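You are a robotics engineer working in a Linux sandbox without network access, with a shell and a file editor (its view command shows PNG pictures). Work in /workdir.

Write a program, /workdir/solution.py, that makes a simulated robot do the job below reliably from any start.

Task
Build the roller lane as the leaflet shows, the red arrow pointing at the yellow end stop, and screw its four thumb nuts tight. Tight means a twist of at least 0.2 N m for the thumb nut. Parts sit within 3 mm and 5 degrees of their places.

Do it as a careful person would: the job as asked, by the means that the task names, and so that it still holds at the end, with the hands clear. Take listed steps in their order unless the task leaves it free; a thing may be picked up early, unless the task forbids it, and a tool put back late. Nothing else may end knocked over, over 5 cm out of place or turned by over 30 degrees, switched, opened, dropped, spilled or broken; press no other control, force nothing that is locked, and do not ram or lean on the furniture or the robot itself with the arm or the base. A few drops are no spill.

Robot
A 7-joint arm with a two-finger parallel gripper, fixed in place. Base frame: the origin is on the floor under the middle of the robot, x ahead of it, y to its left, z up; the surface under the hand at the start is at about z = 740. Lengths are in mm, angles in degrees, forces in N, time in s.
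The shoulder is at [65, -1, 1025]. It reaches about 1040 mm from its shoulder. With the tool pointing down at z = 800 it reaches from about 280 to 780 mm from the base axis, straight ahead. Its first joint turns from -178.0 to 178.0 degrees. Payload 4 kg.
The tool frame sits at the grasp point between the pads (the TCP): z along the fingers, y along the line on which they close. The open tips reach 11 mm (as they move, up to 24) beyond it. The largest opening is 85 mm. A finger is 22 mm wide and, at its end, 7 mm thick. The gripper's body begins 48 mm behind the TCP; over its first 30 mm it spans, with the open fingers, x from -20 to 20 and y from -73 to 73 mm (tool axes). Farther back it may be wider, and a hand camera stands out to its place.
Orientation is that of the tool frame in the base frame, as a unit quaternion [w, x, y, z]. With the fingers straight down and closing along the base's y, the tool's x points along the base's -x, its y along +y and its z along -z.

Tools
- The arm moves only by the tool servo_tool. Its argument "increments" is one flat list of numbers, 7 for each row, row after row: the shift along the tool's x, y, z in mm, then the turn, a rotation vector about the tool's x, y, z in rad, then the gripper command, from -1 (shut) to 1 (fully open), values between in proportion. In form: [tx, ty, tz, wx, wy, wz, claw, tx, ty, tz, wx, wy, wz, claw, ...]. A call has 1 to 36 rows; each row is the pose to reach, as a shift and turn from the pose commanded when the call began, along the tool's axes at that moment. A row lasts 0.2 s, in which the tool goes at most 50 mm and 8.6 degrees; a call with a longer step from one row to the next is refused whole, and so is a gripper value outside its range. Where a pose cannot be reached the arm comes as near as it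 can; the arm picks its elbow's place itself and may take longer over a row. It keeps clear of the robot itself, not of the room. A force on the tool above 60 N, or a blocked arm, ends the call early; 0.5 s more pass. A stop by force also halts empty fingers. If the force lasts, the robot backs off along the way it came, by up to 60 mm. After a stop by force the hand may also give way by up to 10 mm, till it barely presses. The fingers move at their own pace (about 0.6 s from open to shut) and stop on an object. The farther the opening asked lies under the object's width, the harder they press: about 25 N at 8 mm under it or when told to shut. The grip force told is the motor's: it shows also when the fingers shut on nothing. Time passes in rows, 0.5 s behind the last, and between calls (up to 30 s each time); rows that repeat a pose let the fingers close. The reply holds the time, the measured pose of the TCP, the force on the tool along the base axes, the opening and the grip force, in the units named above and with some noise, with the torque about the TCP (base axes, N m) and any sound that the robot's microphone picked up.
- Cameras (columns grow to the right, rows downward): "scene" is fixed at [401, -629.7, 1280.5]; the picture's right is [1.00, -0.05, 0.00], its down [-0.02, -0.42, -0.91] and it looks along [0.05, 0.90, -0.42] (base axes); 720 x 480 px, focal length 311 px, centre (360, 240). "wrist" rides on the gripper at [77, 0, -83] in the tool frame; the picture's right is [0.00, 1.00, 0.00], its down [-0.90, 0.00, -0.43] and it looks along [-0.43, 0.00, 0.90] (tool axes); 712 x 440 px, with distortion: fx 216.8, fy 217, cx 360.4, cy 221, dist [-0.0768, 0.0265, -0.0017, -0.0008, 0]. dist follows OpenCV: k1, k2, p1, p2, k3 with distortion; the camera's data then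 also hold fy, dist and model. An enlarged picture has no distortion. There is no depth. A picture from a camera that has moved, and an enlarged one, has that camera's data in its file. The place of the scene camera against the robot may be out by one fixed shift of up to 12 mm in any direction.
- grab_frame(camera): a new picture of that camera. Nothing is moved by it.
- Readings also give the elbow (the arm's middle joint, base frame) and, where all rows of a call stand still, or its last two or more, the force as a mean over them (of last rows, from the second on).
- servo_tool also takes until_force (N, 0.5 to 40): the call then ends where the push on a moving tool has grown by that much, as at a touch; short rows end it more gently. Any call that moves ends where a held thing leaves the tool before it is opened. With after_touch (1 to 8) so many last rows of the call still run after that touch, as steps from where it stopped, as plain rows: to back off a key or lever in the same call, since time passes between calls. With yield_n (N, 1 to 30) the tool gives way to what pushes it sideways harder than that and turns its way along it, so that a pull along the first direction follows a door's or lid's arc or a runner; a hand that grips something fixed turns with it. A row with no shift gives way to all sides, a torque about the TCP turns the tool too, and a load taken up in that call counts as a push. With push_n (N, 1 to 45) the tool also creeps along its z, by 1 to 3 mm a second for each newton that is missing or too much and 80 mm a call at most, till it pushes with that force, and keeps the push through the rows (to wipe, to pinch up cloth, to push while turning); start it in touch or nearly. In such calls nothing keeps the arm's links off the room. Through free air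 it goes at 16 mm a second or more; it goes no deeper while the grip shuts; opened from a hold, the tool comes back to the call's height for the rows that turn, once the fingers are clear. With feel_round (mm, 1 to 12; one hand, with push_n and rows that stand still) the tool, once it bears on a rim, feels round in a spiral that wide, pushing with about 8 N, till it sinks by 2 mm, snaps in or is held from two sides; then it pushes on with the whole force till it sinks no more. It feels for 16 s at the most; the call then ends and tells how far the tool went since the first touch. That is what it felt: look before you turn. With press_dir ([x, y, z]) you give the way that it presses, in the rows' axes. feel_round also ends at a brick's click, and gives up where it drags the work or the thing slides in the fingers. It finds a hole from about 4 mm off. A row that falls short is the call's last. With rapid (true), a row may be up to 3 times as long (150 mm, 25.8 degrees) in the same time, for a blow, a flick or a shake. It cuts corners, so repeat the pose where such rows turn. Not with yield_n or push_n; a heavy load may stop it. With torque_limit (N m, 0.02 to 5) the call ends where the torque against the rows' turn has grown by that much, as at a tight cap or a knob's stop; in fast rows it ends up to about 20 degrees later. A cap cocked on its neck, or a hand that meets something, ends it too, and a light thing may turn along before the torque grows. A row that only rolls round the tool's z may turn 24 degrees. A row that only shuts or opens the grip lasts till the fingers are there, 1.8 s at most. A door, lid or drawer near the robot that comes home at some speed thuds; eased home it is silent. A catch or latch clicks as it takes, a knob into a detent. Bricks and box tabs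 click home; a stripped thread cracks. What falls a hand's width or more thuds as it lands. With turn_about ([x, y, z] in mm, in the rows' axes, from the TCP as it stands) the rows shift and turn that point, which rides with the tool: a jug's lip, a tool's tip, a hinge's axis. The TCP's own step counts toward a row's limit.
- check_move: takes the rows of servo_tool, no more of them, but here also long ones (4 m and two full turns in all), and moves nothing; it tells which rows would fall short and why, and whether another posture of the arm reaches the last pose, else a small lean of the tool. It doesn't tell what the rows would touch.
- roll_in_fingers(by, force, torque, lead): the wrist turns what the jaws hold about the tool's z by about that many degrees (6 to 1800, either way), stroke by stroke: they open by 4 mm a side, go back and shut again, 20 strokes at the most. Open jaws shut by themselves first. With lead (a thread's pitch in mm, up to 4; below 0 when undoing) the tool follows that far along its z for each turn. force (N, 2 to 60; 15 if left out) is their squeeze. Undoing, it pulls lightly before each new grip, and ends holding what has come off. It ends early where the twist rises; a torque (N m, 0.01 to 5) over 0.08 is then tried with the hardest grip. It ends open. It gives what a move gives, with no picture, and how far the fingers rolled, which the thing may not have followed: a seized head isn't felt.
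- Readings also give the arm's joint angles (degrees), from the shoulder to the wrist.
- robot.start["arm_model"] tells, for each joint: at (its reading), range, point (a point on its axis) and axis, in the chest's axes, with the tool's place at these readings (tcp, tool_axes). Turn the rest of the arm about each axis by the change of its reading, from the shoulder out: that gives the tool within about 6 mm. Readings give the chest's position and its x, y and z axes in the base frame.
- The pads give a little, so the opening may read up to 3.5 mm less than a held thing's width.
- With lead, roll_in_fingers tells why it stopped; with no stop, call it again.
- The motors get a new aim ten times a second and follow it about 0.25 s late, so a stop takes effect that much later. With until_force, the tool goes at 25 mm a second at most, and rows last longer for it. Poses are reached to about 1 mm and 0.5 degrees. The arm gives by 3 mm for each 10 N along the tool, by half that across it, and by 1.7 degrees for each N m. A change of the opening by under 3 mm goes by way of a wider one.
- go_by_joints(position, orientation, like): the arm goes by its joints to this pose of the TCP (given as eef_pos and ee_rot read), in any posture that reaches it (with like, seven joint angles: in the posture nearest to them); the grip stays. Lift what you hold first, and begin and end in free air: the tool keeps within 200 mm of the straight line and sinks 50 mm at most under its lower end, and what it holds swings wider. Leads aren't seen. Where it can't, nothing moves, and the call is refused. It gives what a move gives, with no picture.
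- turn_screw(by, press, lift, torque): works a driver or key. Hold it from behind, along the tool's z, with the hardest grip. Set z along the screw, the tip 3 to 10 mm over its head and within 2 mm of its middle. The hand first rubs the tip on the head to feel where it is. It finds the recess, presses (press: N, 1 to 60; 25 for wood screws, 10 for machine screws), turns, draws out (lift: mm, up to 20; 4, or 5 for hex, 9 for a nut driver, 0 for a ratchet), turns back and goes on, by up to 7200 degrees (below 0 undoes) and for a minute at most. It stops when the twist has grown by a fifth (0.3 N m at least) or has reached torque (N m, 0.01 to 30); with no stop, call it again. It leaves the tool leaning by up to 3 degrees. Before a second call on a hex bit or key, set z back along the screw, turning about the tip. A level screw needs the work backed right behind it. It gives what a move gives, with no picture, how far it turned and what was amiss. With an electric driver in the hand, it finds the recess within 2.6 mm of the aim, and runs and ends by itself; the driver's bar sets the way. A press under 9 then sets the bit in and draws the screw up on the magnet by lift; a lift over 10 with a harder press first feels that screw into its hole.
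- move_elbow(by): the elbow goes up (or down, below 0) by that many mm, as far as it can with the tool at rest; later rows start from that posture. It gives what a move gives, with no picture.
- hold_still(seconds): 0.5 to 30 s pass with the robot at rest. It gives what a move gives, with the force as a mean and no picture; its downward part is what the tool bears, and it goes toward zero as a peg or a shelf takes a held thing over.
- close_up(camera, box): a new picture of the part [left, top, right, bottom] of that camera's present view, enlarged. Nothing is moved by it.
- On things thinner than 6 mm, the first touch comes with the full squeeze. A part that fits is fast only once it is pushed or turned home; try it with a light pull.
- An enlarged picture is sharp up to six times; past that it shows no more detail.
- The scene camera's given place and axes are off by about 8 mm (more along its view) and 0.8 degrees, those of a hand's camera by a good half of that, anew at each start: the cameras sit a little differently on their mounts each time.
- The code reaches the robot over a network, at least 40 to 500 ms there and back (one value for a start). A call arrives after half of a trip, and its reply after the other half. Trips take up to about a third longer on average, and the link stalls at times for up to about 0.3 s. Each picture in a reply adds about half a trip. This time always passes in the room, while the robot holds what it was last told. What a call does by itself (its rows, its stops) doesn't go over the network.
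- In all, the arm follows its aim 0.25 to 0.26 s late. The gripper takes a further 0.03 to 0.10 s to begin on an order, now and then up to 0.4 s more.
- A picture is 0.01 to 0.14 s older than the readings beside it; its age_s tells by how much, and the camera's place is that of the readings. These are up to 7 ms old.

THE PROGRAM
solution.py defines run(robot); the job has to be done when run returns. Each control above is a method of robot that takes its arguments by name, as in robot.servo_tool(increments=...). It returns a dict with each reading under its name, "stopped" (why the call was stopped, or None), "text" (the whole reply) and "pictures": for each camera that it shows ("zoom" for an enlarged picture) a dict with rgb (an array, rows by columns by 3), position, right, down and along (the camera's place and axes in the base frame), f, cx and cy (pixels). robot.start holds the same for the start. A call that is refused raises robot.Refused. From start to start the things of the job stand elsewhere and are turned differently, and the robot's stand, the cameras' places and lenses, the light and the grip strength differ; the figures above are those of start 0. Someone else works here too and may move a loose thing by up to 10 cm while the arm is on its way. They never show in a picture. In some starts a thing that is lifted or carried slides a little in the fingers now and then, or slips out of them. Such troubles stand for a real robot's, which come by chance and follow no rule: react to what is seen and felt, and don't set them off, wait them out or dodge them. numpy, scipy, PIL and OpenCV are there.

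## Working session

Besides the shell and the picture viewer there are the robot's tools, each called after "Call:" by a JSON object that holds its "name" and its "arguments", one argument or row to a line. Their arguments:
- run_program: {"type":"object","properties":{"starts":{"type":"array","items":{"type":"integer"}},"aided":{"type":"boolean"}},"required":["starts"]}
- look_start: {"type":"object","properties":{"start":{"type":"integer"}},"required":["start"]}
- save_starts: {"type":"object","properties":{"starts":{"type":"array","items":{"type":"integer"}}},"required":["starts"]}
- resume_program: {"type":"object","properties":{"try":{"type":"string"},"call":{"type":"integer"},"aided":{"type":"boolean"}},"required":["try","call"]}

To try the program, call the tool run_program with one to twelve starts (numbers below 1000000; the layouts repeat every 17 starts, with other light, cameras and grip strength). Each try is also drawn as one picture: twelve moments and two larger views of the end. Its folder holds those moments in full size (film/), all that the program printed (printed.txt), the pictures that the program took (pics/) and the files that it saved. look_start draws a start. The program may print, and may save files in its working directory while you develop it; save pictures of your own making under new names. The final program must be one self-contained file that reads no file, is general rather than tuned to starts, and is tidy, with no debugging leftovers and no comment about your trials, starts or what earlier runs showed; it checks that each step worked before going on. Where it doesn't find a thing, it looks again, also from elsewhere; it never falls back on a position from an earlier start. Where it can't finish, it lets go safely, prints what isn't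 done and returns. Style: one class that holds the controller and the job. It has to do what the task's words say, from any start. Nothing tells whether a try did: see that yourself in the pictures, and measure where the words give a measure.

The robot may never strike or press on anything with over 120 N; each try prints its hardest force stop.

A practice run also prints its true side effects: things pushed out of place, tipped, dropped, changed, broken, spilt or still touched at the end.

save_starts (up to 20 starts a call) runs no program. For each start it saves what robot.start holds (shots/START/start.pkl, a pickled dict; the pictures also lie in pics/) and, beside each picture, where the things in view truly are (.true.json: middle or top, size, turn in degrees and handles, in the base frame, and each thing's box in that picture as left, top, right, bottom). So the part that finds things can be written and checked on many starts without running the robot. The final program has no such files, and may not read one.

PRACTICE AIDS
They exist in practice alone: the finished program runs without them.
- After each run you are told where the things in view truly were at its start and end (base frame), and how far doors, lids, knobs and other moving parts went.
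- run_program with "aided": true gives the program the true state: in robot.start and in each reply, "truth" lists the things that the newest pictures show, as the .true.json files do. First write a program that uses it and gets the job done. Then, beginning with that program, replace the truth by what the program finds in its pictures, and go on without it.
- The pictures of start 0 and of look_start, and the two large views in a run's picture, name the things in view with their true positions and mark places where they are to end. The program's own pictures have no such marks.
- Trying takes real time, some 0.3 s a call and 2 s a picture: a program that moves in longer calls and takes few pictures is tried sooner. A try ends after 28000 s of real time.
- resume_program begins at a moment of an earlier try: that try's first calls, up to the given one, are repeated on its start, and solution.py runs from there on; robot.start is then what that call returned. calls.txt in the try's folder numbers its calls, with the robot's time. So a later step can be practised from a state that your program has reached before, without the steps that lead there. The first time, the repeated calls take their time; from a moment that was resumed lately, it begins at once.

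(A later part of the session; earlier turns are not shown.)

```bash
cd /workdir && ls && cat mk.sh && wc -l vis.py job.py dbg.py && cat vis.py
```

```text
cal0.py
cal4.npy
cal4b.pkl
cal8.pkl
col.py
dbg.py
exp1.py
exp2.py
job.py
lane.py
meas.py
meas2.py
mk.sh
mont.py
pics
pk.py
runs
shots
solution.py
start0
t1.py
t2.py
t3.py
t4.py
t5.py
t6.py
tab.py
tab.txt
vis.py
vt.py
xlib.py
#!/bin/sh
cd /workdir; cat vis.py job.py > lane.py
if [ "$1" = clean ]; then cp lane.py solution.py; else cat lane.py dbg.py > solution.py; fi
python -m pyflakes lane.py 2>/dev/null; python -c "import ast;ast.parse(open('solution.py').read())"
  487 vis.py
  608 job.py
   76 dbg.py
 1171 total
"""Builds the roller lane. Lengths are in mm, angles in degrees, poses are 4 x 4 matrices."""
from itertools import product
from types import SimpleNamespace as Record

import cv2
import numpy as np
from scipy.optimize import least_squares
from scipy.spatial.transform import Rotation

inv, norm = np.linalg.inv, np.linalg.norm


# ------------------------------------------------------------------ poses and solids

def pose(x=0.0, y=0.0, z=0.0, about_x=0.0, about_y=0.0, about_z=0.0):
    """A shift and a rotation vector as a pose; arrays give a stack of poses."""
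    v = np.stack(np.broadcast_arrays(x, y, z, about_x, about_y, about_z), -1).astype(float)
    T = np.tile(np.eye(4), v.shape[:-1] + (1, 1))
    T[..., :3, :3] = Rotation.from_rotvec(np.radians(v[..., 3:])).as_matrix()
    T[..., :3, 3] = v[..., :3]
    return T


def unpose(T):
    return np.r_[T[:3, 3], np.degrees(Rotation.from_matrix(T[:3, :3]).as_rotvec())]


def carry(T, points):
    return points @ np.swapaxes(T[..., :3, :3], -1, -2) + T[..., None, :3, 3]


def heading(v):
    return np.degrees(np.arctan2(v[1], v[0]))


def grid(*axes):
    return np.stack(np.meshgrid(*axes, indexing='ij'), -1).reshape(-1, len(axes)).astype(float)


def span(half, step):
    count = int(np.ceil(half / step))
    return np.linspace(-half, half, 2 * count + 1)


def circle(radius, z, count=12):
    a = np.arange(count) * 2 * np.pi / count
    return np.c_[radius * np.cos(a), radius * np.sin(a), np.full(count, z)]


def ramp(x, low, high):
    return np.clip((x - low) / (high - low), 0, 1)


def solid(x, y, z, axis=None):
    """A box, or the cylinder along that axis inside it; a lone number is a half width."""
    ends = np.array([(-r, r) if np.isscalar(r) else sorted(r) for r in (x, y, z)], float)
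    return ends.mean(1), np.diff(ends)[:, 0] / 2, axis


def distance(solids, points):
    """How far the points are from the nearest solid; below 0 inside."""
    nearest = np.full(points.shape[:-1], np.inf)
    for middle, half, axis in solids:
        q = np.abs(points - middle)
        if axis is None:
            q = q - half
        else:
            radial = np.hypot(q[..., axis - 1], q[..., axis - 2]) - half[axis - 1]
            q = np.stack([radial, q[..., axis] - half[axis]], -1)
        nearest = np.minimum(nearest, norm(np.maximum(q, 0), axis=-1) + np.minimum(q.max(-1), 0))
    return nearest


def stroke(a, b, step):
    """Points and tangents along a straight edge."""
    count = max(2, round(step * np.sqrt(norm(b - a))))
    along = (np.arange(count)[:, None] + 0.5) / count
    return np.c_[a + along * (b - a), np.tile((b - a) / norm(b - a), (count, 1))]


def ring(middle, radius, axis, step):
    """Points and tangents along a round edge."""
    out = np.roll(circle(1, 0, round(7 * step * np.sqrt(radius))), axis + 1, 1)
    return np.c_[middle + radius * out, np.cross(np.eye(3)[axis], out)]


def outline(model, eye, step):
    """The model's edges and contours for an eye at that place in the model's own frame."""
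    edges = [ring(np.array(middle, float), radius, 2, step) for middle, radius in model.holes]
    edges += [stroke(a, b, step) for a, b in zip(model.drawing, np.roll(model.drawing, 1, 0))]
    for i, (middle, half, axis) in enumerate(model.solids):
        if axis is None:
            corners = middle + half * grid(*[(-1, 1)] * 3)
            own = [stroke(corners[k], corners[k + bit], step)
                   for bit in (1, 2, 4) for k in range(8) if not k & bit]
        else:
            along, radius = np.eye(3)[axis], half[axis - 1]
            ends = [middle + side * half[axis] * along for side in (-1, 1)]
            out = (eye - middle) * (1 - along)
            lean = min(radius / max(norm(out), 1e-6), 1)
            own = [ring(end, radius, axis, step) for end in ends]
            for side in (-1, 1) if lean < 1 else ():
                rim = lean * (lean * out + side * np.sqrt(1 - lean ** 2) * np.cross(along, out))
                own.append(stroke(ends[0] + rim, ends[1] + rim, step))
        own = np.vstack(own)
        others = model.solids[:i] + model.solids[i + 1:]
        edges.append(own[distance(others, own[:, :3]) > 0.05])
    return np.vstack(edges)


# ------------------------------------------------------------------ the things

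def model(solids, colour=None, inside=None, around=(), holes=(), drawing=(), step=1.5, **more):
    """Shape and look of a thing: points that show its colour, and groups of points that don't."""
    return Record(solids=solids, colour=colour, inside=inside, around=around, holes=holes,
                  drawing=np.array(drawing, float), step=step, **more)


def bar(length, width, z, gap):
    """Probe points on and around a slender thing."""
    along = np.linspace(-1, 1, 13) * (length - 3)
    around = [grid(along[1::2], [side * (width + gap)], [z]) for side in (-1, 1)]
    around.append(grid([-length - 2 * gap - 2, length + 2 * gap + 2], [-0.7 * width, 0.7 * width], [z]))
    return dict(inside=grid(along, [-0.4 * width, 0.4 * width], [z]), around=around)


def plate(height, colour, pads):
    solids = [solid(66, 3, (0, height)), solid(66, 11, (0, 4)), solid(85, 3, (25, 35))]
    solids += [solid((29 * side, 53 * side), 6, (50, 66)) for side in pads]
    inside = np.vstack([grid(span(62, 21), [0], [height - 1]), grid([-81, -72, 72, 81], [0], [33]),
                        grid([-62, 0, 62], [-8, 8], [3]), grid([-15, 15], [0], [20])])
    return model(solids, colour, inside, [circle(110, 20)], rests=[0], radius=85, width=6, tips=height - 22,
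                 form='plate')


def roller(colour):
    solids = [solid(64, 14, 14, 0), solid(67.5, 12, 12, 0), solid(85, 4, 4, 0)]
    return model(solids, colour, **bar(64, 14, 0, 5), step=1.5, rests=[20, 14], radius=85, width=28, tips=-8,
                 form='roller')


def strip(width, height, colour, tips):
    holes = [((x, 0, height), 4.5) for x in (-143, 143)]
    probes = bar(155, width / 2, height / 2, 7)
    probes['inside'] = probes['inside'] * (0.88, 1, 1)
    probes['inside'] = np.vstack([probes['inside'], grid([-152, 152], [-4, 4], [height / 2])])
    return model([solid(155, width / 2, (0, height))], colour, **probes, holes=holes, step=2,
                 rests=[12, 0], radius=155, width=width, tips=tips, form='strip')


def sleeve(radius, height, colour, tips):
    inside = np.vstack([circle(radius / 2 + 1.8, height - 0.5), circle(radius - 3, 3, 4)])
    around = [circle(radius + 8, height / 2)] + [circle(0.7, height, 3)] * (colour == 'white')
    return model([solid(radius, radius, (0, height), 2)], colour, inside, around,
                 holes=[((0, 0, height), 4.0)], step=2.5, rests=[0], radius=0, width=2 * radius, tips=tips,
                 form='sleeve')


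PARTS = {
    'end stop': plate(70, 'yellow', (-1, 1)),
    'entry plate': plate(39, 'blue', ()),
    'brake roller': roller('orange'),
    'steel roller': roller('steel'),
    'keeper strip': strip(16, 8, 'dark', 1.0),
    'spacer': sleeve(8, 22, 'white', 6),
    'guide rail': strip(22, 12, 'green', 2),
    'thumb nut': sleeve(13.5, 16, 'red', 3),
}

STUDS = [(x, y) for y in (78, -78) for x in (-143, 143)]
TEETH = [(-183.5, -173.4), (-161.6, -121.8), (121.8, 161.6), (173.4, 183.5)]
TEETH += [(x - 16.2, x + 16.2) for x in (-92, -46, 0, 46, 92)]
ARROW_SHAPE = [(x, y, 6) for x, y in
               ((-25, -5.4), (-25, 5.4), (6, 5.4), (6, 15), (25, 0), (6, -15), (6, -5.4))]
ARROW = model([], 'red', np.r_[grid([-22, -12, -2, 8, 15], [-3, 3], [6]), grid([9], [-9, 9], [6])],
              [grid([-20, -10, 0], [-10, 10], [6]), grid([-29, 20, 29], [-11, 11], [6])],
              drawing=ARROW_SHAPE, step=3, rests=[0], radius=25, width=10)
FRAME = model([solid(183.5, 86, (0, 5))]
              + [solid(183.5, (70 * side, 86 * side), (0, 28)) for side in (-1, 1)]
              + [solid(tooth, (70 * side, 86 * side), (28, 40)) for tooth in TEETH for side in (-1, 1)]
              + [solid((x - 3, x + 3), (y - 3, y + 3), (40, 94), 2) for x, y in STUDS],
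              drawing=ARROW_SHAPE, step=1)


# The leaflet is a sheet that leans back from its lower edge, with a prop behind it.
LEAN = pose(about_x=-32)
LEAFLET = model([solid(212, (0, 90), (0, 300))], 'white',
                np.r_[grid(span(200, 40), [0], [9]), grid([-200, 200], [0], [30, 55, 80])],
                [grid(span(200, 40), [0], [-12]), grid([-224, 224], [0], [15, 40, 65])])

# The leaflet's steps: each part with its places in the frame, whose x is the way of the arrow.
STEPS = [
    ('end stop', [pose(167.5, 0, 5, about_z=90)]),
    ('entry plate', [pose(-167.5, 0, 5, about_z=90)]),
    ('brake roller', [pose(x, 0, 32, about_z=90) for x in (-23, 115)]),
    ('steel roller', [pose(x, 0, 32, about_z=90) for x in (-115, -69, 23, 69)]),
    ('keeper strip', [pose(0, y, 40) for y in (78, -78)]),
    ('spacer', [pose(x, y, 48) for x, y in STUDS]),
    ('guide rail', [pose(0, y, 70) for y in (78, -78)]),
    ('thumb nut', [pose(x, y, 82) for x, y in STUDS]),
]
STUD_TIP, THREAD_START, THREAD_END, THREAD_PITCH = 95, 90.3, 78, 1.2
NUT_TORQUE = 0.3


# ------------------------------------------------------------------ the arm

SHOULDER, UPPER_ARM, FOREARM, WRIST = np.array([60, 0, 1024.8]), 420.8, 314.3, 309.5
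DOWN = pose(about_y=180)


def attitude(yaw, pitch=0.0, roll=0.0):
    """The tool pointing down, its camera looking towards yaw."""
    return pose(about_z=yaw) @ pose(about_x=roll) @ pose(about_y=pitch) @ DOWN


def to_polar(T):
    """Azimuth, radius and height about the shoulder, then yaw, pitch and roll; yaw 0 looks at the robot."""
    out = T[:3, 3] - SHOULDER
    azimuth = heading(out)
    turned = pose(about_z=-azimuth - 180) @ T @ DOWN
    yaw, roll, pitch = Rotation.from_matrix(turned[:3, :3]).as_euler('ZXY', degrees=True)
    return np.array([azimuth, norm(out[:2]), T[2, 3], yaw, pitch, roll])


def from_polar(azimuth, radius, height, yaw, pitch, roll):
    return pose(*SHOULDER[:2], height, about_z=azimuth) @ pose(radius) @ attitude(yaw + 180, pitch, roll)


def joints_for(T):
    """Joint angles with the elbow straight up, or None out of reach."""
    wrist = T[:3, 3] - WRIST * T[:3, 2] - SHOULDER
    far = norm(wrist)
    if not UPPER_ARM - FOREARM < far < UPPER_ARM + FOREARM:
        return None
    elbow = np.degrees(np.arccos((far ** 2 - UPPER_ARM ** 2 - FOREARM ** 2) / (2 * UPPER_ARM * FOREARM)))
    lift = np.degrees(np.arctan2(norm(wrist[:2]), wrist[2])
                      - np.arccos((far ** 2 + UPPER_ARM ** 2 - FOREARM ** 2) / (2 * far * UPPER_ARM)))
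    rest = pose(about_y=-lift - elbow) @ pose(about_z=-heading(wrist)) @ T @ pose(about_z=180)
    a, b, c = Rotation.from_matrix(rest[:3, :3]).as_euler('ZYZ', degrees=True)
    return np.array([heading(wrist), lift, 0, elbow, -a, b, -c])


def strain(T):
    """A cost that grows as the pose nears the arm's limits."""
    joints = joints_for(T)
    if joints is None:
        return 1000.0
    elbow, twist, bend, roll = abs(joints[3:])
    over = np.maximum([30 - elbow, 3 * (elbow - 138), (twist - 60) / 3, bend - 105, 14 - bend, (roll - 110) / 2], 0)
    return float((over ** 2).sum() / 5 + roll / 60)


def reach(opening):
    """How far the fingertips stand beyond the TCP."""
    return np.sqrt(57.15 ** 2 - (opening / 2 - 4.9) ** 2) - 32


def hand(opening):
    """The gripper and its camera in the tool frame."""
    gap, tip = opening / 2, reach(opening)
    solids = [solid(22, 45, (-80, -48)), solid(46, 46, (-320, -75), 2), solid((30, 100), 46, (-125, -88))]
    for side in (-1, 1):
        solids += [solid(11, (side * gap, side * (gap + 7)), (tip - 40, tip)),
                   solid(11, (side * gap, side * (gap + 14)), (tip - 45, tip - 14)),
                   solid(19, (side * gap, side * (gap + 30)), (tip - 60, tip - 38)),
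                   solid(19, (side * gap, side * (52 + gap / 2)), (-80, tip - 52))]
    return model(solids)


def skin(thing, step):
    """Points all over the thing's solids."""
    points = []
    for middle, half, axis in thing.solids:
        cloud = middle + grid(*[span(h, max(step, h / 3)) for h in half])
        points.append(cloud[abs(distance([(middle, half, axis)], cloud) + 1.5) < 1.6])
    return np.vstack(points)


# ------------------------------------------------------------------ pictures

def project(view, points):
    c = carry(inv(view.pose).astype(np.float32), np.asarray(points, np.float32))
    return view.f * c[..., :2] / np.maximum(c[..., 2:], 1) + view.centre


def lookup(image, pixels):
    """The image's values at these pixels, 0 outside it."""
    flat = pixels.reshape(-1, 2).astype(np.float32)
    padded = np.pad(flat, ((0, -len(flat) % 1024), (0, 0))).reshape(-1, 1024, 2)
    values = cv2.remap(image, padded, None, cv2.INTER_LINEAR)
    return values.reshape((-1,) + image.shape[2:])[:len(flat)].reshape(pixels.shape[:-1] + image.shape[2:])


def mat_colour(views):
    """The commonest bluish colour, which is that of the bench mat, as a logarithm."""
    logs = np.vstack([cv2.blur(view.log, (5, 5)).reshape(-1, 3)[::7] for view in views])
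    a, b = logs[:, 0] - logs[:, 1], logs[:, 2] - logs[:, 1]
    likely = (logs[:, 1] > 3.6) & (logs[:, 1] < 5.2) & (b - a > 0.05)
    counts, a_edges, b_edges = np.histogram2d(a[likely], b[likely], 40, [[-0.8, 0.4], [-0.4, 0.8]])
    i, j = np.unravel_index(cv2.GaussianBlur(counts, (0, 0), 1).argmax(), counts.shape)
    near = likely & (abs(a - a_edges[i] - 0.015) < 0.05) & (abs(b - b_edges[j] - 0.015) < 0.05)
    return np.median(logs[near], 0)


def colour_map(view, colour):
    """How well each pixel fits the colour, from 0 to 1; the mat gives the white balance."""
    if colour not in view.maps:
        r, light, b = cv2.split(cv2.GaussianBlur(view.log, (0, 0), 0.7) - view.mat)
        a, b = r - light - 0.13, b - light + 0.14
        vivid, hue, cold = np.hypot(a, b), np.degrees(np.arctan2(b, a)), (b - a) / np.sqrt(2)

        def tint(middle, half, least):
            return ramp(abs((hue - middle + 180) % 360 - 180), half + 8, half) * ramp(vivid, 0.7 * least, least)

        def grey(least, most):
            return (ramp(cold, 0.14, 0.07) * ramp(vivid, 0.32, 0.2)
                    * ramp(light, least - 0.25, least) * ramp(light, most + 0.25, most))

        view.maps[colour] = {
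            'red': lambda: tint(-2, 18, 0.45),
            'orange': lambda: tint(-48, 14, 1.0),
            'yellow': lambda: tint(-82, 10, 0.55),
            'green': lambda: tint(-150, 25, 0.35),
            'blue': lambda: tint(128, 25, 0.42),
            'mat': lambda: tint(133, 30, 0.11) * ramp(vivid, 0.42, 0.3),
            'steel': lambda: grey(-0.6, 3),
            'dark': lambda: grey(-1.1, 0.3),
            'white': lambda: grey(0.45, 3),
        }[colour]().astype(np.float32)
    return view.maps[colour]


def colour_score(view, thing, poses):
    """How much of the thing's colour lies on it and not around it, for each pose."""
    image = colour_map(view, thing.colour)

    def share(points):
        return lookup(image, project(view, carry(poses.astype(np.float32), points.astype(np.float32)))).mean(-1)

    around = np.array([share(points) for points in thing.around])
    return share(thing.inside) - (around.max(0) + around.mean(0)) / 2


def edge_strength(view, pixels, normals, blur):
    """The contrast across edges with these normals, from 0 to 1."""
    blur = 2 ** max(-0.5, round(2 * np.log2(blur)) / 2)
    if blur not in view.maps:
        rgb = view.rgb.astype(np.float32)
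        smooth = cv2.GaussianBlur(rgb, (0, 0), blur)
        gain = np.float32(2.5 * max(blur, 1.5) / 8) / (cv2.GaussianBlur(rgb, (0, 0), 4 * blur + 4) + 25)
        gx, gy = gain * cv2.Sobel(smooth, -1, 1, 0), gain * cv2.Sobel(smooth, -1, 0, 1)
        view.maps[blur] = np.dstack([(gx * gx).mean(2), (gx * gy).mean(2), (gy * gy).mean(2)])
    xx, xy, yy = np.moveaxis(lookup(view.maps[blur], pixels), -1, 0)
    nx, ny = normals[..., 0], normals[..., 1]
    across = np.clip(nx * nx * xx + 2 * nx * ny * xy + ny * ny * yy, 0, xx + yy)
    contrast = np.maximum(np.sqrt(across) - np.sqrt(xx + yy - across), 0)
    return contrast / (contrast + 0.12)


def seen_edges(view, thing, at):
    """Points of the thing's edges that the picture shows, their normals in it, and its pixels per mm."""
    eye = (inv(at) @ view.pose)[:3, 3]
    edges = outline(thing, eye, thing.step)
    pixels = project(view, carry(at, edges[:, :3]))
    along = project(view, carry(at, edges[:, :3] + edges[:, 3:])) - pixels
    length = norm(along, axis=1)
    keep = (pixels > 4).all(1) & (pixels < view.size - 5).all(1) & (length > 0.2 * np.median(length))
    points, normals = edges[keep, :3], along[keep, ::-1] * (1, -1) / length[keep, None]
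    rays = points[:, None] + np.geomspace(0.004, 0.9, 48)[:, None] * (eye - points)[:, None]
    for other, where in [(thing, at), *view.hiding]:
        free = distance(other.solids, carry(inv(where) @ at, rays)).min(1, initial=np.inf) > -0.15
        points, normals, rays = points[free], normals[free], rays[free]
    return points, normals, view.f / norm(eye)


def search_edges(view, thing, at, offsets, pivot=None, blur=1.2, most=3):
    """The few distinct poses, among these offsets about the pivot, whose edges lie best on the picture's."""
    pivot = at if pivot is None else pivot
    points, normals, scale = seen_edges(view, thing, at)
    if len(points) < 12:
        return [at]
    few = slice(None, None, len(points) // 250 + 1)
    poses = pivot @ pose(*offsets.T) @ (inv(pivot) @ at)
    pixels = project(view, carry(poses.astype(np.float32), points[few].astype(np.float32)))
    score = edge_strength(view, pixels, normals[few], blur * scale).mean(1)
    score -= 0.02 * norm(offsets / (abs(offsets).max(0) + 1e-9), axis=1)
    found = []
    while len(found) < most and score.max() > -1:
        k = score.argmax()
        found.append(poses[k])
        score[norm(pixels[:, ::8] - pixels[k, ::8], axis=2).mean(1) < 2.5 * blur * scale] = -1
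    return found


def fit_edges(views, thing, at, slack, pivot=None, mount_slack=(0,) * 6):
    """Moves the thing till its edges lie on those of the pictures.

    slack says how far it may be off along and about the pivot's axes, mount_slack the same of the camera.
    Returns its pose, the mean contrast on its edges and the camera's correction.
    """
    pivot = at if pivot is None else pivot
    lever, slack = inv(pivot) @ at, np.r_[slack, mount_slack].astype(float)
    free, offset = np.flatnonzero(slack), np.zeros(12)
    sights = [(view, *seen_edges(view, thing, at)) for view in views]
    sights = [sight for sight in sights if len(sight[1]) >= 12]
    if not sights:
        return at, 0.0, np.eye(4)
    nudges, taps = np.vstack([np.zeros(12), 0.1 * np.eye(12)[free]]), np.linspace(-2.5, 2.5, 17)
    for width in np.geomspace(1.3, 0.35, 24):
        places, mounts = (pose(*part.T) for part in np.hsplit(offset + nudges, 2))
        stiffness = np.diag(0.5 / slack[free] ** 2)
        pull, contrast = -stiffness @ offset[free], []
        for view, points, normals, scale in sights:
            seen_as = view.pose @ inv(view.pose @ mounts) @ pivot @ places @ lever
            pixels = project(view, carry(seen_as, points))
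            slope = ((pixels[1:] - pixels[0]) * normals).sum(-1).T / 0.1 / scale
            steps = taps * max(width, 1 / scale)
            probes = pixels[0][:, None] + steps[:, None] * scale * normals[:, None]
            strength = edge_strength(view, probes, normals[:, None], 0.2 * scale)
            weight = strength ** 4 / (1.3 - strength) ** 2 * np.exp(-taps ** 2 / 2)
            miss = weight @ steps / (weight.sum(1) + 1e-9)
            trust = (strength * np.exp(-taps ** 2 / 4)).max(1) ** 2
            stiffness += (slope.T * trust) @ slope
            pull += slope.T @ (trust * miss)
            contrast.append(strength[:, 5:12].max(1))
        offset[free] += np.linalg.solve(stiffness, pull)
    return pivot @ pose(*offset[:6]) @ lever, float(np.concatenate(contrast).mean()), pose(*offset[6:])


def candidates(view, thing, table, near=None, within=0.0, most=8):
    """Poses on the bench at which the picture shows the thing's colour and shape, with scores."""
    step = 4 if thing.radius > 30 else 2.5
    if near is None:
        near, within = view.pose[:3, 3], 650
    z = table + thing.rests[0]
    spots = grid(span(within, step), span(within, step), [0]) + (near[0], near[1], z)
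    core = thing.inside[np.argsort(norm(thing.inside[:, :2], axis=1))[:4]]
    spots = spots[lookup(colour_map(view, thing.colour), project(view, spots[:, None] + core)).mean(1) > 0.3]
    if thing.colour in ('steel', 'dark', 'white') and len(spots):
        beside = spots[:, None] + np.r_[circle(thing.width + 2, 0, 10), circle(thing.radius + 25, 0, 10)]
        spots = spots[lookup(colour_map(view, 'mat'), project(view, beside)).mean(1) > 0.15]
    if not len(spots):
        return []
    turn = np.clip(np.degrees(14 / max(thing.radius, 1)), 4, 15)
    turns = np.arange(0, 360 if thing is ARROW else 180, turn) if thing.radius else np.zeros(1)
    scores = np.array([colour_score(view, thing, pose(*spots.T, 0, 0, angle)) for angle in turns])
    best, angles = scores.max(0), turns[scores.argmax(0)]
    found = []
    while len(found) < most and best.max() > 0.2:
        k = best.argmax()
        at = pose(*spots[k], 0, 0, angles[k])
        closer = at @ pose(*grid(span(step, step / 3), span(step, step / 3), [0], [0], [0],
                                 span(turn * bool(thing.radius), turn / 4)).T)
        score = colour_score(view, thing, closer)
        top = score > score.max() - 0.02
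        at = at @ pose(*np.mean([unpose(inv(at) @ T) for T in closer[top]], 0))
        found.append((float(score.max()), at))
        best[covers(thing, at, spots)] = 0
    return found


def covers(thing, at, points):
    """Whether another such thing at these points would overlap the one at that pose."""
    q = carry(inv(at), points)
    return np.hypot(np.maximum(abs(q[..., 0]) - 1.5 * thing.radius, 0), q[..., 1]) < 16


def at_height(view, at, z):
    """The pose moved along the camera's line of sight to that height."""
    eye, at = view.pose[:3, 3], at.copy()
    at[:3, 3] = eye + (at[:3, 3] - eye) * (z - eye[2]) / (at[2, 3] - eye[2])
    return at


def locate(views, thing, at, table, wide=1.0):
    """The exact resting pose of a thing that lies about there, with the contrast and colour found on it."""
    long = thing.radius > 30
    turn = min(9, 900 / thing.radius) if long else 0
    offsets = grid(span(wide * (22 if long else 7), 1.8), span(wide * (9 if long else 7), 1.8), [0], [0], [0],
                   span(wide * turn, 110 / max(thing.radius, 1)))
    found = []
    for rest in thing.rests:
        for guess in search_edges(views[-1], thing, at_height(views[0], at, table + rest), offsets):
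            fit, contrast, _ = fit_edges(views, thing, guess, [2, 2, 0, 0, 0, long])
            found.append(Record(at=fit, contrast=contrast, colour=float(colour_score(views[-1], thing, fit))))
    return max(found, key=lambda f: f.contrast + 0.15 * f.colour)
```

```bash
cd /workdir && sed -n 1,420p job.py
```

```text
# ------------------------------------------------------------------ the job

class Trouble(Exception):
    """A step did not work out."""


class RollerLane:
    """Finds the frame and its parts with the hand camera and builds the lane."""

    def __init__(self, robot):
        self.robot = robot
        self.read(robot.start)
        self.aim, self.opening = self.tool, 85.0
        picture = robot.start['pictures']['wrist']
        self.camera = Record(mount=inv(self.tool) @ self.camera_pose(picture), f=picture['f'],
                             centre=np.array([picture['cx'], picture['cy']]),
                             size=np.array(picture['rgb'].shape[1::-1]), fix=np.eye(4), shift=np.zeros(3))
        self.mat, self.table = None, 740.0
        self.frame = self.leaflet = self.held = None
        self.loose = {name: [] for name in PARTS}
        self.placed = []

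    # -------------------------------------------------------------- moving

    def read(self, reply):
        self.reply, self.width, self.joints = reply, reply['width'], np.array(reply['joint angles'])
        self.tool = pose(*reply['eef_pos'])
        self.tool[:3, :3] = Rotation.from_quat(np.roll(reply['ee_rot'], -1)).as_matrix()

    def send(self, poses, rest=1, **guards):
        """Runs the tool through the poses and tells whether it came to the last."""
        poses = list(poses) + [poses[-1]] * rest
        for first in range(0, len(poses), 36):
            rows = np.array([np.r_[unpose(inv(self.aim) @ T), self.opening / 42.5 - 1]
                             for T in poses[first:first + 36]])
            rows[:, 3:6] = np.radians(rows[:, 3:6])
            self.read(self.robot.servo_tool(increments=rows.ravel().tolist(), **guards))
            goal = poses[first + len(rows) - 1]
            miss = unpose(inv(goal) @ self.tool)
            if self.reply['stopped'] or norm(miss[:3]) > 10 or norm(miss[3:]) > 4:
                self.aim = self.tool
                return False
            # Most of what the tool fell short of is made up for in the next move.
            self.aim = goal @ pose(*miss * (0.7 if norm(miss[:3]) < 2 else 1))
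        return True

    def line(self, goal, step=30.0, **options):
        """Moves the tool straight to the pose, by so many mm a row."""
        shift, turn = np.split(unpose(inv(self.aim) @ goal), 2)
        count = int(max(norm(shift) / step, norm(turn) / 7)) + 1
        return self.send([self.aim @ pose(*np.r_[shift, turn] * k / count) for k in range(1, count + 1)], **options)

    def settle(self, goal, within=0.7):
        """Goes to the pose and corrects till the tool is there."""
        for _ in range(4):
            if not self.line(goal, 15):
                return False
            miss = unpose(inv(goal) @ self.tool)
            if norm(miss[:2]) < within and abs(miss[2]) < 1.5 and norm(miss[3:]) < 0.45:
                break
        return True

    def grip(self, opening):
        self.opening = float(np.clip(opening, 0, 85))
        rows = [0, 0, 0, 0, 0, 0, self.opening / 42.5 - 1] * 2
        self.read(self.robot.servo_tool(increments=rows))

    def load(self):
        """Force and moment on the tool at rest."""
        self.read(self.robot.hold_still(seconds=0.5))
        return np.r_[self.reply.get('mean force', self.reply['ft_force']), self.reply['moment']]

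    def things(self):
        """All that is known to be on the bench, with its pose."""
        known = [(PARTS[name], at) for name, poses in self.loose.items() for at in poses]
        if self.leaflet is not None:
            known.append((LEAFLET, self.leaflet @ LEAN))
        return known + self.lane()

    def lane(self):
        if self.frame is None:
            return []
        return [(FRAME, self.frame)] + [(PARTS[name], self.frame @ place) for name, place in self.placed]

    def clearance(self, points, things):
        nearest = 50.0
        for thing, at in things:
            local = carry(inv(at), points)
            low = np.min([middle - half for middle, half, _ in thing.solids], 0) - nearest
            high = np.max([middle + half for middle, half, _ in thing.solids], 0) + nearest
            local = local[((local > low) & (local < high)).all(-1)]
            nearest = distance(thing.solids, local).min(initial=nearest)
        return nearest

    def body(self):
        """Points on the hand and on what it holds, in the tool frame."""
        points = skin(hand(self.opening), 12)
        if self.held:
            points = np.vstack([points, carry(self.held.at, skin(self.held.thing, 12))])
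        return points

    def safe_height(self, T):
        """The tool's height, turned like this, at which all it carries passes over the lane."""
        return self.table + 122 - (self.body() @ T[2, :3]).min()

    def travel(self, goal):
        """Up, across by way of a radius that keeps clear of the leaflet, and down to the pose."""
        start, end = to_polar(self.aim), to_polar(goal)
        up, over = start.copy(), end.copy()
        up[2], over[2] = max(start[2], self.safe_height(self.aim)), max(end[2], self.safe_height(goal))
        body, routes = self.body(), []
        leaflet = [] if self.leaflet is None else [(LEAFLET, self.leaflet @ LEAN)]
        for radius in (None, 620, 520, 420, 340):
            corners = [start, up, over, end]
            if radius:
                corners[2:2] = [np.r_[c[0], min(c[1], radius), c[2:]] for c in (up, over)]
            path = [T for a, b in zip(corners, corners[1:]) for T in self.leg(a, b)] or [goal]
            room = self.clearance(carry(np.array(path[::2]), body), leaflet)
            routes.append((len(path) / 10 + max(map(strain, path)) / 10 + max(45 - room, 0), path))
            if room >= 45 and routes[-1][0] < 10:
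                break
        if not self.send(min(routes, key=lambda route: route[0])[1]):
            self.line(pose(z=15) @ self.aim)
            raise Trouble('the hand was stopped on its way')

    @staticmethod
    def leg(a, b):
        change = abs(b - a)
        length = norm([np.radians(change[0]) * max(a[1], b[1]), change[1], change[2]])
        turn = norm([b[0] - a[0] + b[3] - a[3], change[4] + change[5]]) + 0.05 * change[3]
        count = int(np.ceil(max(length / 40, turn / 7.5) - 0.02))
        return [from_polar(*a + (b - a) * k / count) for k in range(1, count + 1)]

    def rise(self):
        self.line(pose(z=max(self.safe_height(self.aim) - self.aim[2, 3], 0)) @ self.aim)

    def straighten_arm(self):
        """Brings the elbow back up when it has wandered aside."""
        joints = joints_for(self.aim)
        if joints is not None and (abs(self.joints - joints)[[0, 2, 4, 6]] > 30).any():
            self.rise()
            self.swing(self.aim)

    def swing(self, goal):
        orientation = np.roll(Rotation.from_matrix(goal[:3, :3]).as_quat(), 1)
        try:
            self.read(self.robot.go_by_joints(position=goal[:3, 3].tolist(), orientation=orientation.tolist(),
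                                              like=joints_for(goal).tolist()))
        except self.robot.Refused:
            return
        self.aim = self.tool

    # -------------------------------------------------------------- looking

    @staticmethod
    def camera_pose(picture):
        T = pose(*picture['position'])
        T[:3, :3] = Rotation.from_matrix(np.c_[picture['right'], picture['down'], picture['along']]).as_matrix()
        return T

    def look(self, points=None, box=(0, 0, 1, 1)):
        """A picture of that share of the hand camera's view, or just wide enough for the points."""
        size = self.camera.size
        middle, zoom = size * np.add(box[:2], box[2:]) / 2, box[2] - box[0]
        if points is not None:
            eye = Record(pose=self.tool @ self.camera.mount @ self.camera.fix, f=self.camera.f,
                         centre=self.camera.centre)
            pixels = np.clip(project(eye, points), 0, size)
            middle = (pixels.min(0) + pixels.max(0)) / 2
            zoom = np.clip(1.1 * (np.ptp(pixels, axis=0) / size).max(), 0.2, 1)
        corner = np.clip(middle - zoom * size / 2, 0, size * (1 - zoom))
        box = np.round(np.r_[corner, corner + zoom * size]).astype(int).tolist()
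        picture = self.robot.close_up(camera='wrist', box=box)['pictures']['zoom']
        view = Record(rgb=picture['rgb'], log=np.log(picture['rgb'].astype(np.float32) + 8), maps={},
                      told=self.camera_pose(picture), f=float(picture['f']), tool=self.tool,
                      centre=np.float32([picture['cx'], picture['cy']]), mat=self.mat,
                      size=np.array(picture['rgb'].shape[1::-1]), hiding=[(hand(self.width), self.tool)])
        if self.held:
            view.hiding.append((self.held.thing, self.tool @ self.held.at))
        self.correct([view])
        return view

    def look_at(self, thing, at, margin):
        corners = np.vstack([middle + (half + (margin, margin, 0)) * grid(*[(-1, 1)] * 3)
                             for middle, half, _ in thing.solids])
        return self.look(carry(at, corners))

    def correct(self, views):
        for view in views:
            view.pose = pose(*-self.camera.shift) @ view.told @ self.camera.fix

    def survey(self, again=False):
        """Pictures of the whole bench from above, the second time from other places."""
        azimuths = [70, 33, -3, -40] if again else [85, 50, 15, -20, -55]
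        stand = (470, 1000, 0, 28, 0) if again else (400, 1035, 0, 31, 0)
        views = []
        self.grip(85)
        for azimuth in azimuths[::1 if to_polar(self.aim)[0] > 15 else -1]:
            self.travel(from_polar(azimuth, *stand))
            views += [self.look(box=box) for box in ((0, 0, 1, 1), (0.25, 0, 0.75, 0.5), (0.25, 0.36, 0.75, 0.86))]
        if self.mat is None:
            self.mat = mat_colour(views)
        for view in views:
            view.mat = self.mat
        return views

    def sightings(self, views, thing):
        """Where the pictures show such a thing, the likeliest first."""
        found = []
        for view in views:
            for colour, at in candidates(view, thing, self.table):
                if colour > 0.45 and not self.on_leaflet(view, at):
                    fits = [fit_edges([view], thing, at_height(view, at, self.table + rest),
                                      [4, 4, 0, 0, 0, 3 * bool(thing.radius)]) for rest in thing.rests]
                    at, contrast, _ = max(fits, key=lambda fit: fit[1])
                    found.append((colour * contrast, at))
        distinct = []
        for score, at in sorted(found, key=lambda f: -f[0]):
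            if score > 0.25 and not any(covers(thing, other, at[None, :3, 3])[0] for other in distinct):
                distinct.append(at)
        return distinct

    def on_leaflet(self, view, at):
        if self.leaflet is None:
            return False
        ray = at[:3, 3] + np.linspace(0, 1, 40)[:, None] * (view.pose[:3, 3] - at[:3, 3])
        return self.clearance(ray, [(LEAFLET, self.leaflet @ LEAN)]) < 0

    def find_leaflet(self, views, frame):
        behind = frame @ pose(about_z=180 * (frame[:2, 1] @ frame[:2, 3] < 0))
        best = behind @ pose(y=240)
        for x, y, turn, step in ((200, 150, 45, 10), (12, 12, 4, 3)):
            poses = best @ pose(*grid(span(x, 1.5 * step), span(y, step), [0], [0], [0], span(turn, step / 3)).T)
            score = sum(colour_score(view, LEAFLET, poses @ LEAN) for view in views[::3])
            best = poses[score.argmax()]
        self.leaflet = best

    def find_parts(self, views):
        """Lists the loose parts; what is surely one thing is not taken for another."""
        self.loose = {name: [] for name in PARTS}
        for name in sorted(PARTS, key=lambda n: (PARTS[n].colour in ('steel', 'white'), -PARTS[n].radius)):
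            thing = PARTS[name]
            wanted = len(dict(STEPS)[name]) - sum(name == other for other, _ in self.placed)
            for at in self.sightings(views, thing) if wanted else ():
                core = carry(at, thing.inside * (0.6, 0.5, 1))
                taken = np.mean([self.clearance(point[None], self.things()) < 3 for point in core[::2]]) > 0.4
                on_frame = (abs((inv(self.frame) @ at)[:2, 3]) < (183, 86)).all()
                if len(self.loose[name]) < wanted and not taken and not on_frame:
                    self.loose[name].append(at)

    def frame_views(self, frame, stands):
        """Pictures of the frame from above it, with the hand turned and tilted."""
        azimuth, radius = to_polar(frame)[:2]
        views = []
        for yaw, pitch, height in stands:
            options = [from_polar(azimuth, radius - back, self.table + height, yaw, pitch, 0)
                       for back in (0, 30, 60, 90)]
            self.travel(min(options, key=lambda T: strain(T) + norm(T[:2, 3] - frame[:2, 3]) / 20 + max(
                40 - self.clearance(carry(T, self.body()), [(LEAFLET, self.leaflet @ LEAN)]), 0)))
            self.load()
            views.append(self.look_at(FRAME, frame @ pose(z=-20), -40))
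            views[-1].hiding += [(thing, frame @ inv(self.frame) @ at) for thing, at in self.lane()[1:]]
        return views

    def calibrate(self, arrow):
        """Measures the frame and how the camera sits on the hand, first by the arrow, then by all edges."""
        views = self.frame_views(arrow, [(90, -20, 160), (90, 25, 195), (0, 0, 180), (0, 22, 160),
                                         (-90, 25, 195), (-90, -20, 160)])
        told = np.concatenate([view.told[:3, 3] - view.tool[:3, 3] for view in views])
        mixing = np.vstack([np.c_[view.tool[:3, :3], np.eye(3)] for view in views])
        self.camera.shift = np.linalg.lstsq(mixing, told, rcond=None)[0][3:]
        self.correct(views)
        corners, seen = np.array(ARROW_SHAPE), []
        for view in views:
            for _, at in candidates(view, ARROW, self.table, arrow[:3, 3], 25, 1):
                at = fit_edges([view], ARROW, at, [3, 3, 5, 0, 0, 3])[0]
                seen.append((view, project(view, carry(at, corners))))
        if len(seen) < len(views) - 1:
            return False

        def misses(x):
            self.camera.fix = pose(*x[:6])
            self.correct(views)
            points = carry(arrow @ pose(*x[6:9], about_z=x[9]), corners)
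            pixels = [(project(view, points) - found).ravel() for view, found in seen]
            return np.concatenate(pixels + [x[:3] / 10, x[3:6] / 2])

        x = np.zeros(10)
        for _ in range(4):
            slope = np.array([misses(x + d) - misses(x - d) for d in 0.1 * np.eye(10)]).T / 0.2
            x -= np.linalg.lstsq(slope, misses(x), rcond=None)[0]
        if misses(x).std() > 1:
            self.camera.fix = np.eye(4)
            return False
        frame = arrow @ pose(*x[6:9], about_z=x[9])
        for _ in range(3):
            frame, contrast, fix = fit_edges(views, FRAME, frame, [2, 2, 2, 0, 0, 1], mount_slack=[3, 3, 3, 1, 1, 1])
            self.camera.fix = self.camera.fix @ fix
            self.correct(views)
        if contrast > 0.55:
            self.frame, self.table = frame, frame[2, 3]
        return contrast > 0.55

    def get_bearings(self):
        """Finds the frame, the leaflet and the parts."""
        azimuth, radius, height = to_polar(self.aim)[:3]
        self.line(pose(z=max(1060 - height, 0)) @ self.aim)
        self.swing(from_polar(np.clip(azimuth, -55, 85), 400, 1060, 0, 31, 0))
        for attempt in range(4):
            views = self.survey(again=attempt % 2)
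            for arrow in self.sightings(views, ARROW)[:1]:
                self.find_leaflet(views, arrow)
                if self.calibrate(arrow):
                    self.correct(views)
                    self.find_leaflet(views, self.frame)
                    self.find_parts(views)
                    return
            self.leaflet = None
        raise Trouble('the frame was not found')

    def frame_in_place(self, view):
        """Whether the picture shows the frame where it was."""
        view.hiding += self.lane()[1:]
        at, contrast, _ = fit_edges([view], FRAME, self.frame, [1, 1, 0, 0, 0, 0.3])
        moved = unpose(inv(self.frame) @ at)
        return contrast > 0.48 and norm(moved[:2]) + 2.5 * abs(moved[5]) < 2

    def measure_frame(self):
        """Measures the frame anew, searching for it if it has been moved."""
        for _ in range(3):
            views = self.frame_views(self.frame, [(60, 20, 215), (0, 15, 200), (-60, 20, 215)])
            frame, contrast, _ = fit_edges(views, FRAME, self.frame, [2, 2, 0, 0, 0, 1])
            if contrast > 0.55:
                self.frame = frame
                return
            view, guesses = views[1], [self.frame]
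            view.hiding = view.hiding[:1 + bool(self.held)]
            for half, step, turn in ((120, 6, 25), (7, 1.5, 3)):
                offsets = grid(span(half, step), span(half, step), [0], [0], [0], span(turn, step / 2.5))
                guesses = search_edges(view, FRAME, guesses[0], offsets, blur=0.6 * step, most=1)
            self.frame = guesses[0]
        raise Trouble('the frame is no longer to be seen')

    # -------------------------------------------------------------- picking

    @staticmethod
    def grasp(thing, turn, pitch, roll):
        """The tool's pose in the part's frame. A strip is taken off its middle so that one hole stays in view."""
        depth = 8 - 11 * abs(np.sin(np.radians(pitch)))
        return (pose(z=thing.tips + 8, about_z=turn) @ pose(-46 * (thing.form == 'strip'), about_x=roll)
                @ pose(z=-depth, about_y=pitch) @ DOWN @ pose(z=-reach(thing.width)))

    def plan_grasp(self, thing, at, turn=None):
        """The easiest way to take the part that keeps the hand clear of all else."""
        round_part = thing.form == 'sleeve'
        turns = range(0, 360, 15 if round_part else 180)
        rolls = (0, -8, 8, -16, 16, -24, 24) if thing.form in ('plate', 'roller') else (0,)
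        opening = thing.width + (26 if thing.form == 'plate' else 12)
        fingers = skin(hand(opening), 5)
        others = [(other, where) for other, where in self.things()
                  if other is not thing or not covers(thing, at, where[None, :3, 3])[0]]
        options = []
        for angles in product(turns, (0, -10, 10, -20, 20, -30, 30), rolls):
            tool = at @ self.grasp(thing, *angles)
            cost = strain(tool) + strain(pose(z=110) @ tool) + abs(angles[1]) / 2 + abs(angles[2])
            if turn is not None:
                cost += 10 * (abs(to_polar(tool)[3] - turn) > 10)
            options.append(Record(cost=cost, tool=tool, angles=angles, opening=opening))
        best = None
        for option in sorted(options, key=lambda o: o.cost):
            if best and option.cost >= best.cost:
                break
            points = carry(option.tool, fingers)
            room = min(self.clearance(points, others), points[:, 2].min() - self.table + 7)
            option.cost += max(8 - room, 0) ** 2 / 2
            best = option if not best or option.cost < best.cost else best
        return best

    def hover(self, thing, at, plan):
        """Looks at the part from above its grasp and returns its exact pose, if it is there."""
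        self.opening = 70.0
        self.travel(pose(z=150 if thing.form == 'strip' else 110) @ plan.tool)
        view = self.look_at(thing, at, 25)
        found = locate([view], thing, at, self.table)
        if found.contrast > 0.45 and found.colour > 0.4:
            return found.at, view
        return None, view

    def pick(self, name):
        """Takes one part of this kind from the bench."""
        thing = PARTS[name]
        for again in (False, True):
            if not self.loose[name]:
                self.find_parts(self.survey(again))
        if not self.loose[name]:
            raise Trouble(f'no loose {name} was found')
        self.straighten_arm()
        plans = [self.plan_grasp(thing, at) for at in self.loose[name]]
        choice = int(np.argmin([plan.cost + norm(plan.tool[:2, 3]) / 50 for plan in plans]))
        at, plan = self.loose[name].pop(choice), plans[choice]
        for _ in range(3):
            found, far = self.hover(thing, at, plan)
            if found is None:
                self.loose[name] = []
                raise Trouble(f'the {name} is not where it was')
            at, looked = found, plan
            plan = self.plan_grasp(thing, at, to_polar(self.aim)[3])
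            if norm(unpose(inv(looked.tool) @ plan.tool)[3:]) < 12:
                break
        back = pose(*-plan.tool[:3, 2]) if plan.angles[2] else pose(z=1)
        above = pose(*back[:3, 3] * 45)
        self.opening = plan.opening
        self.line(above @ plan.tool)
        near = self.look_at(thing, at, 10)
        found = locate([far, near], thing, at, self.table, 0.4)
        if fit_edges([near], thing, found.at, [1, 1, 0, 0, 0, 0])[1] < 0.45 or found.colour < 0.3:
            self.loose[name] = []
            raise Trouble(f'the {name} is not where it was')
```

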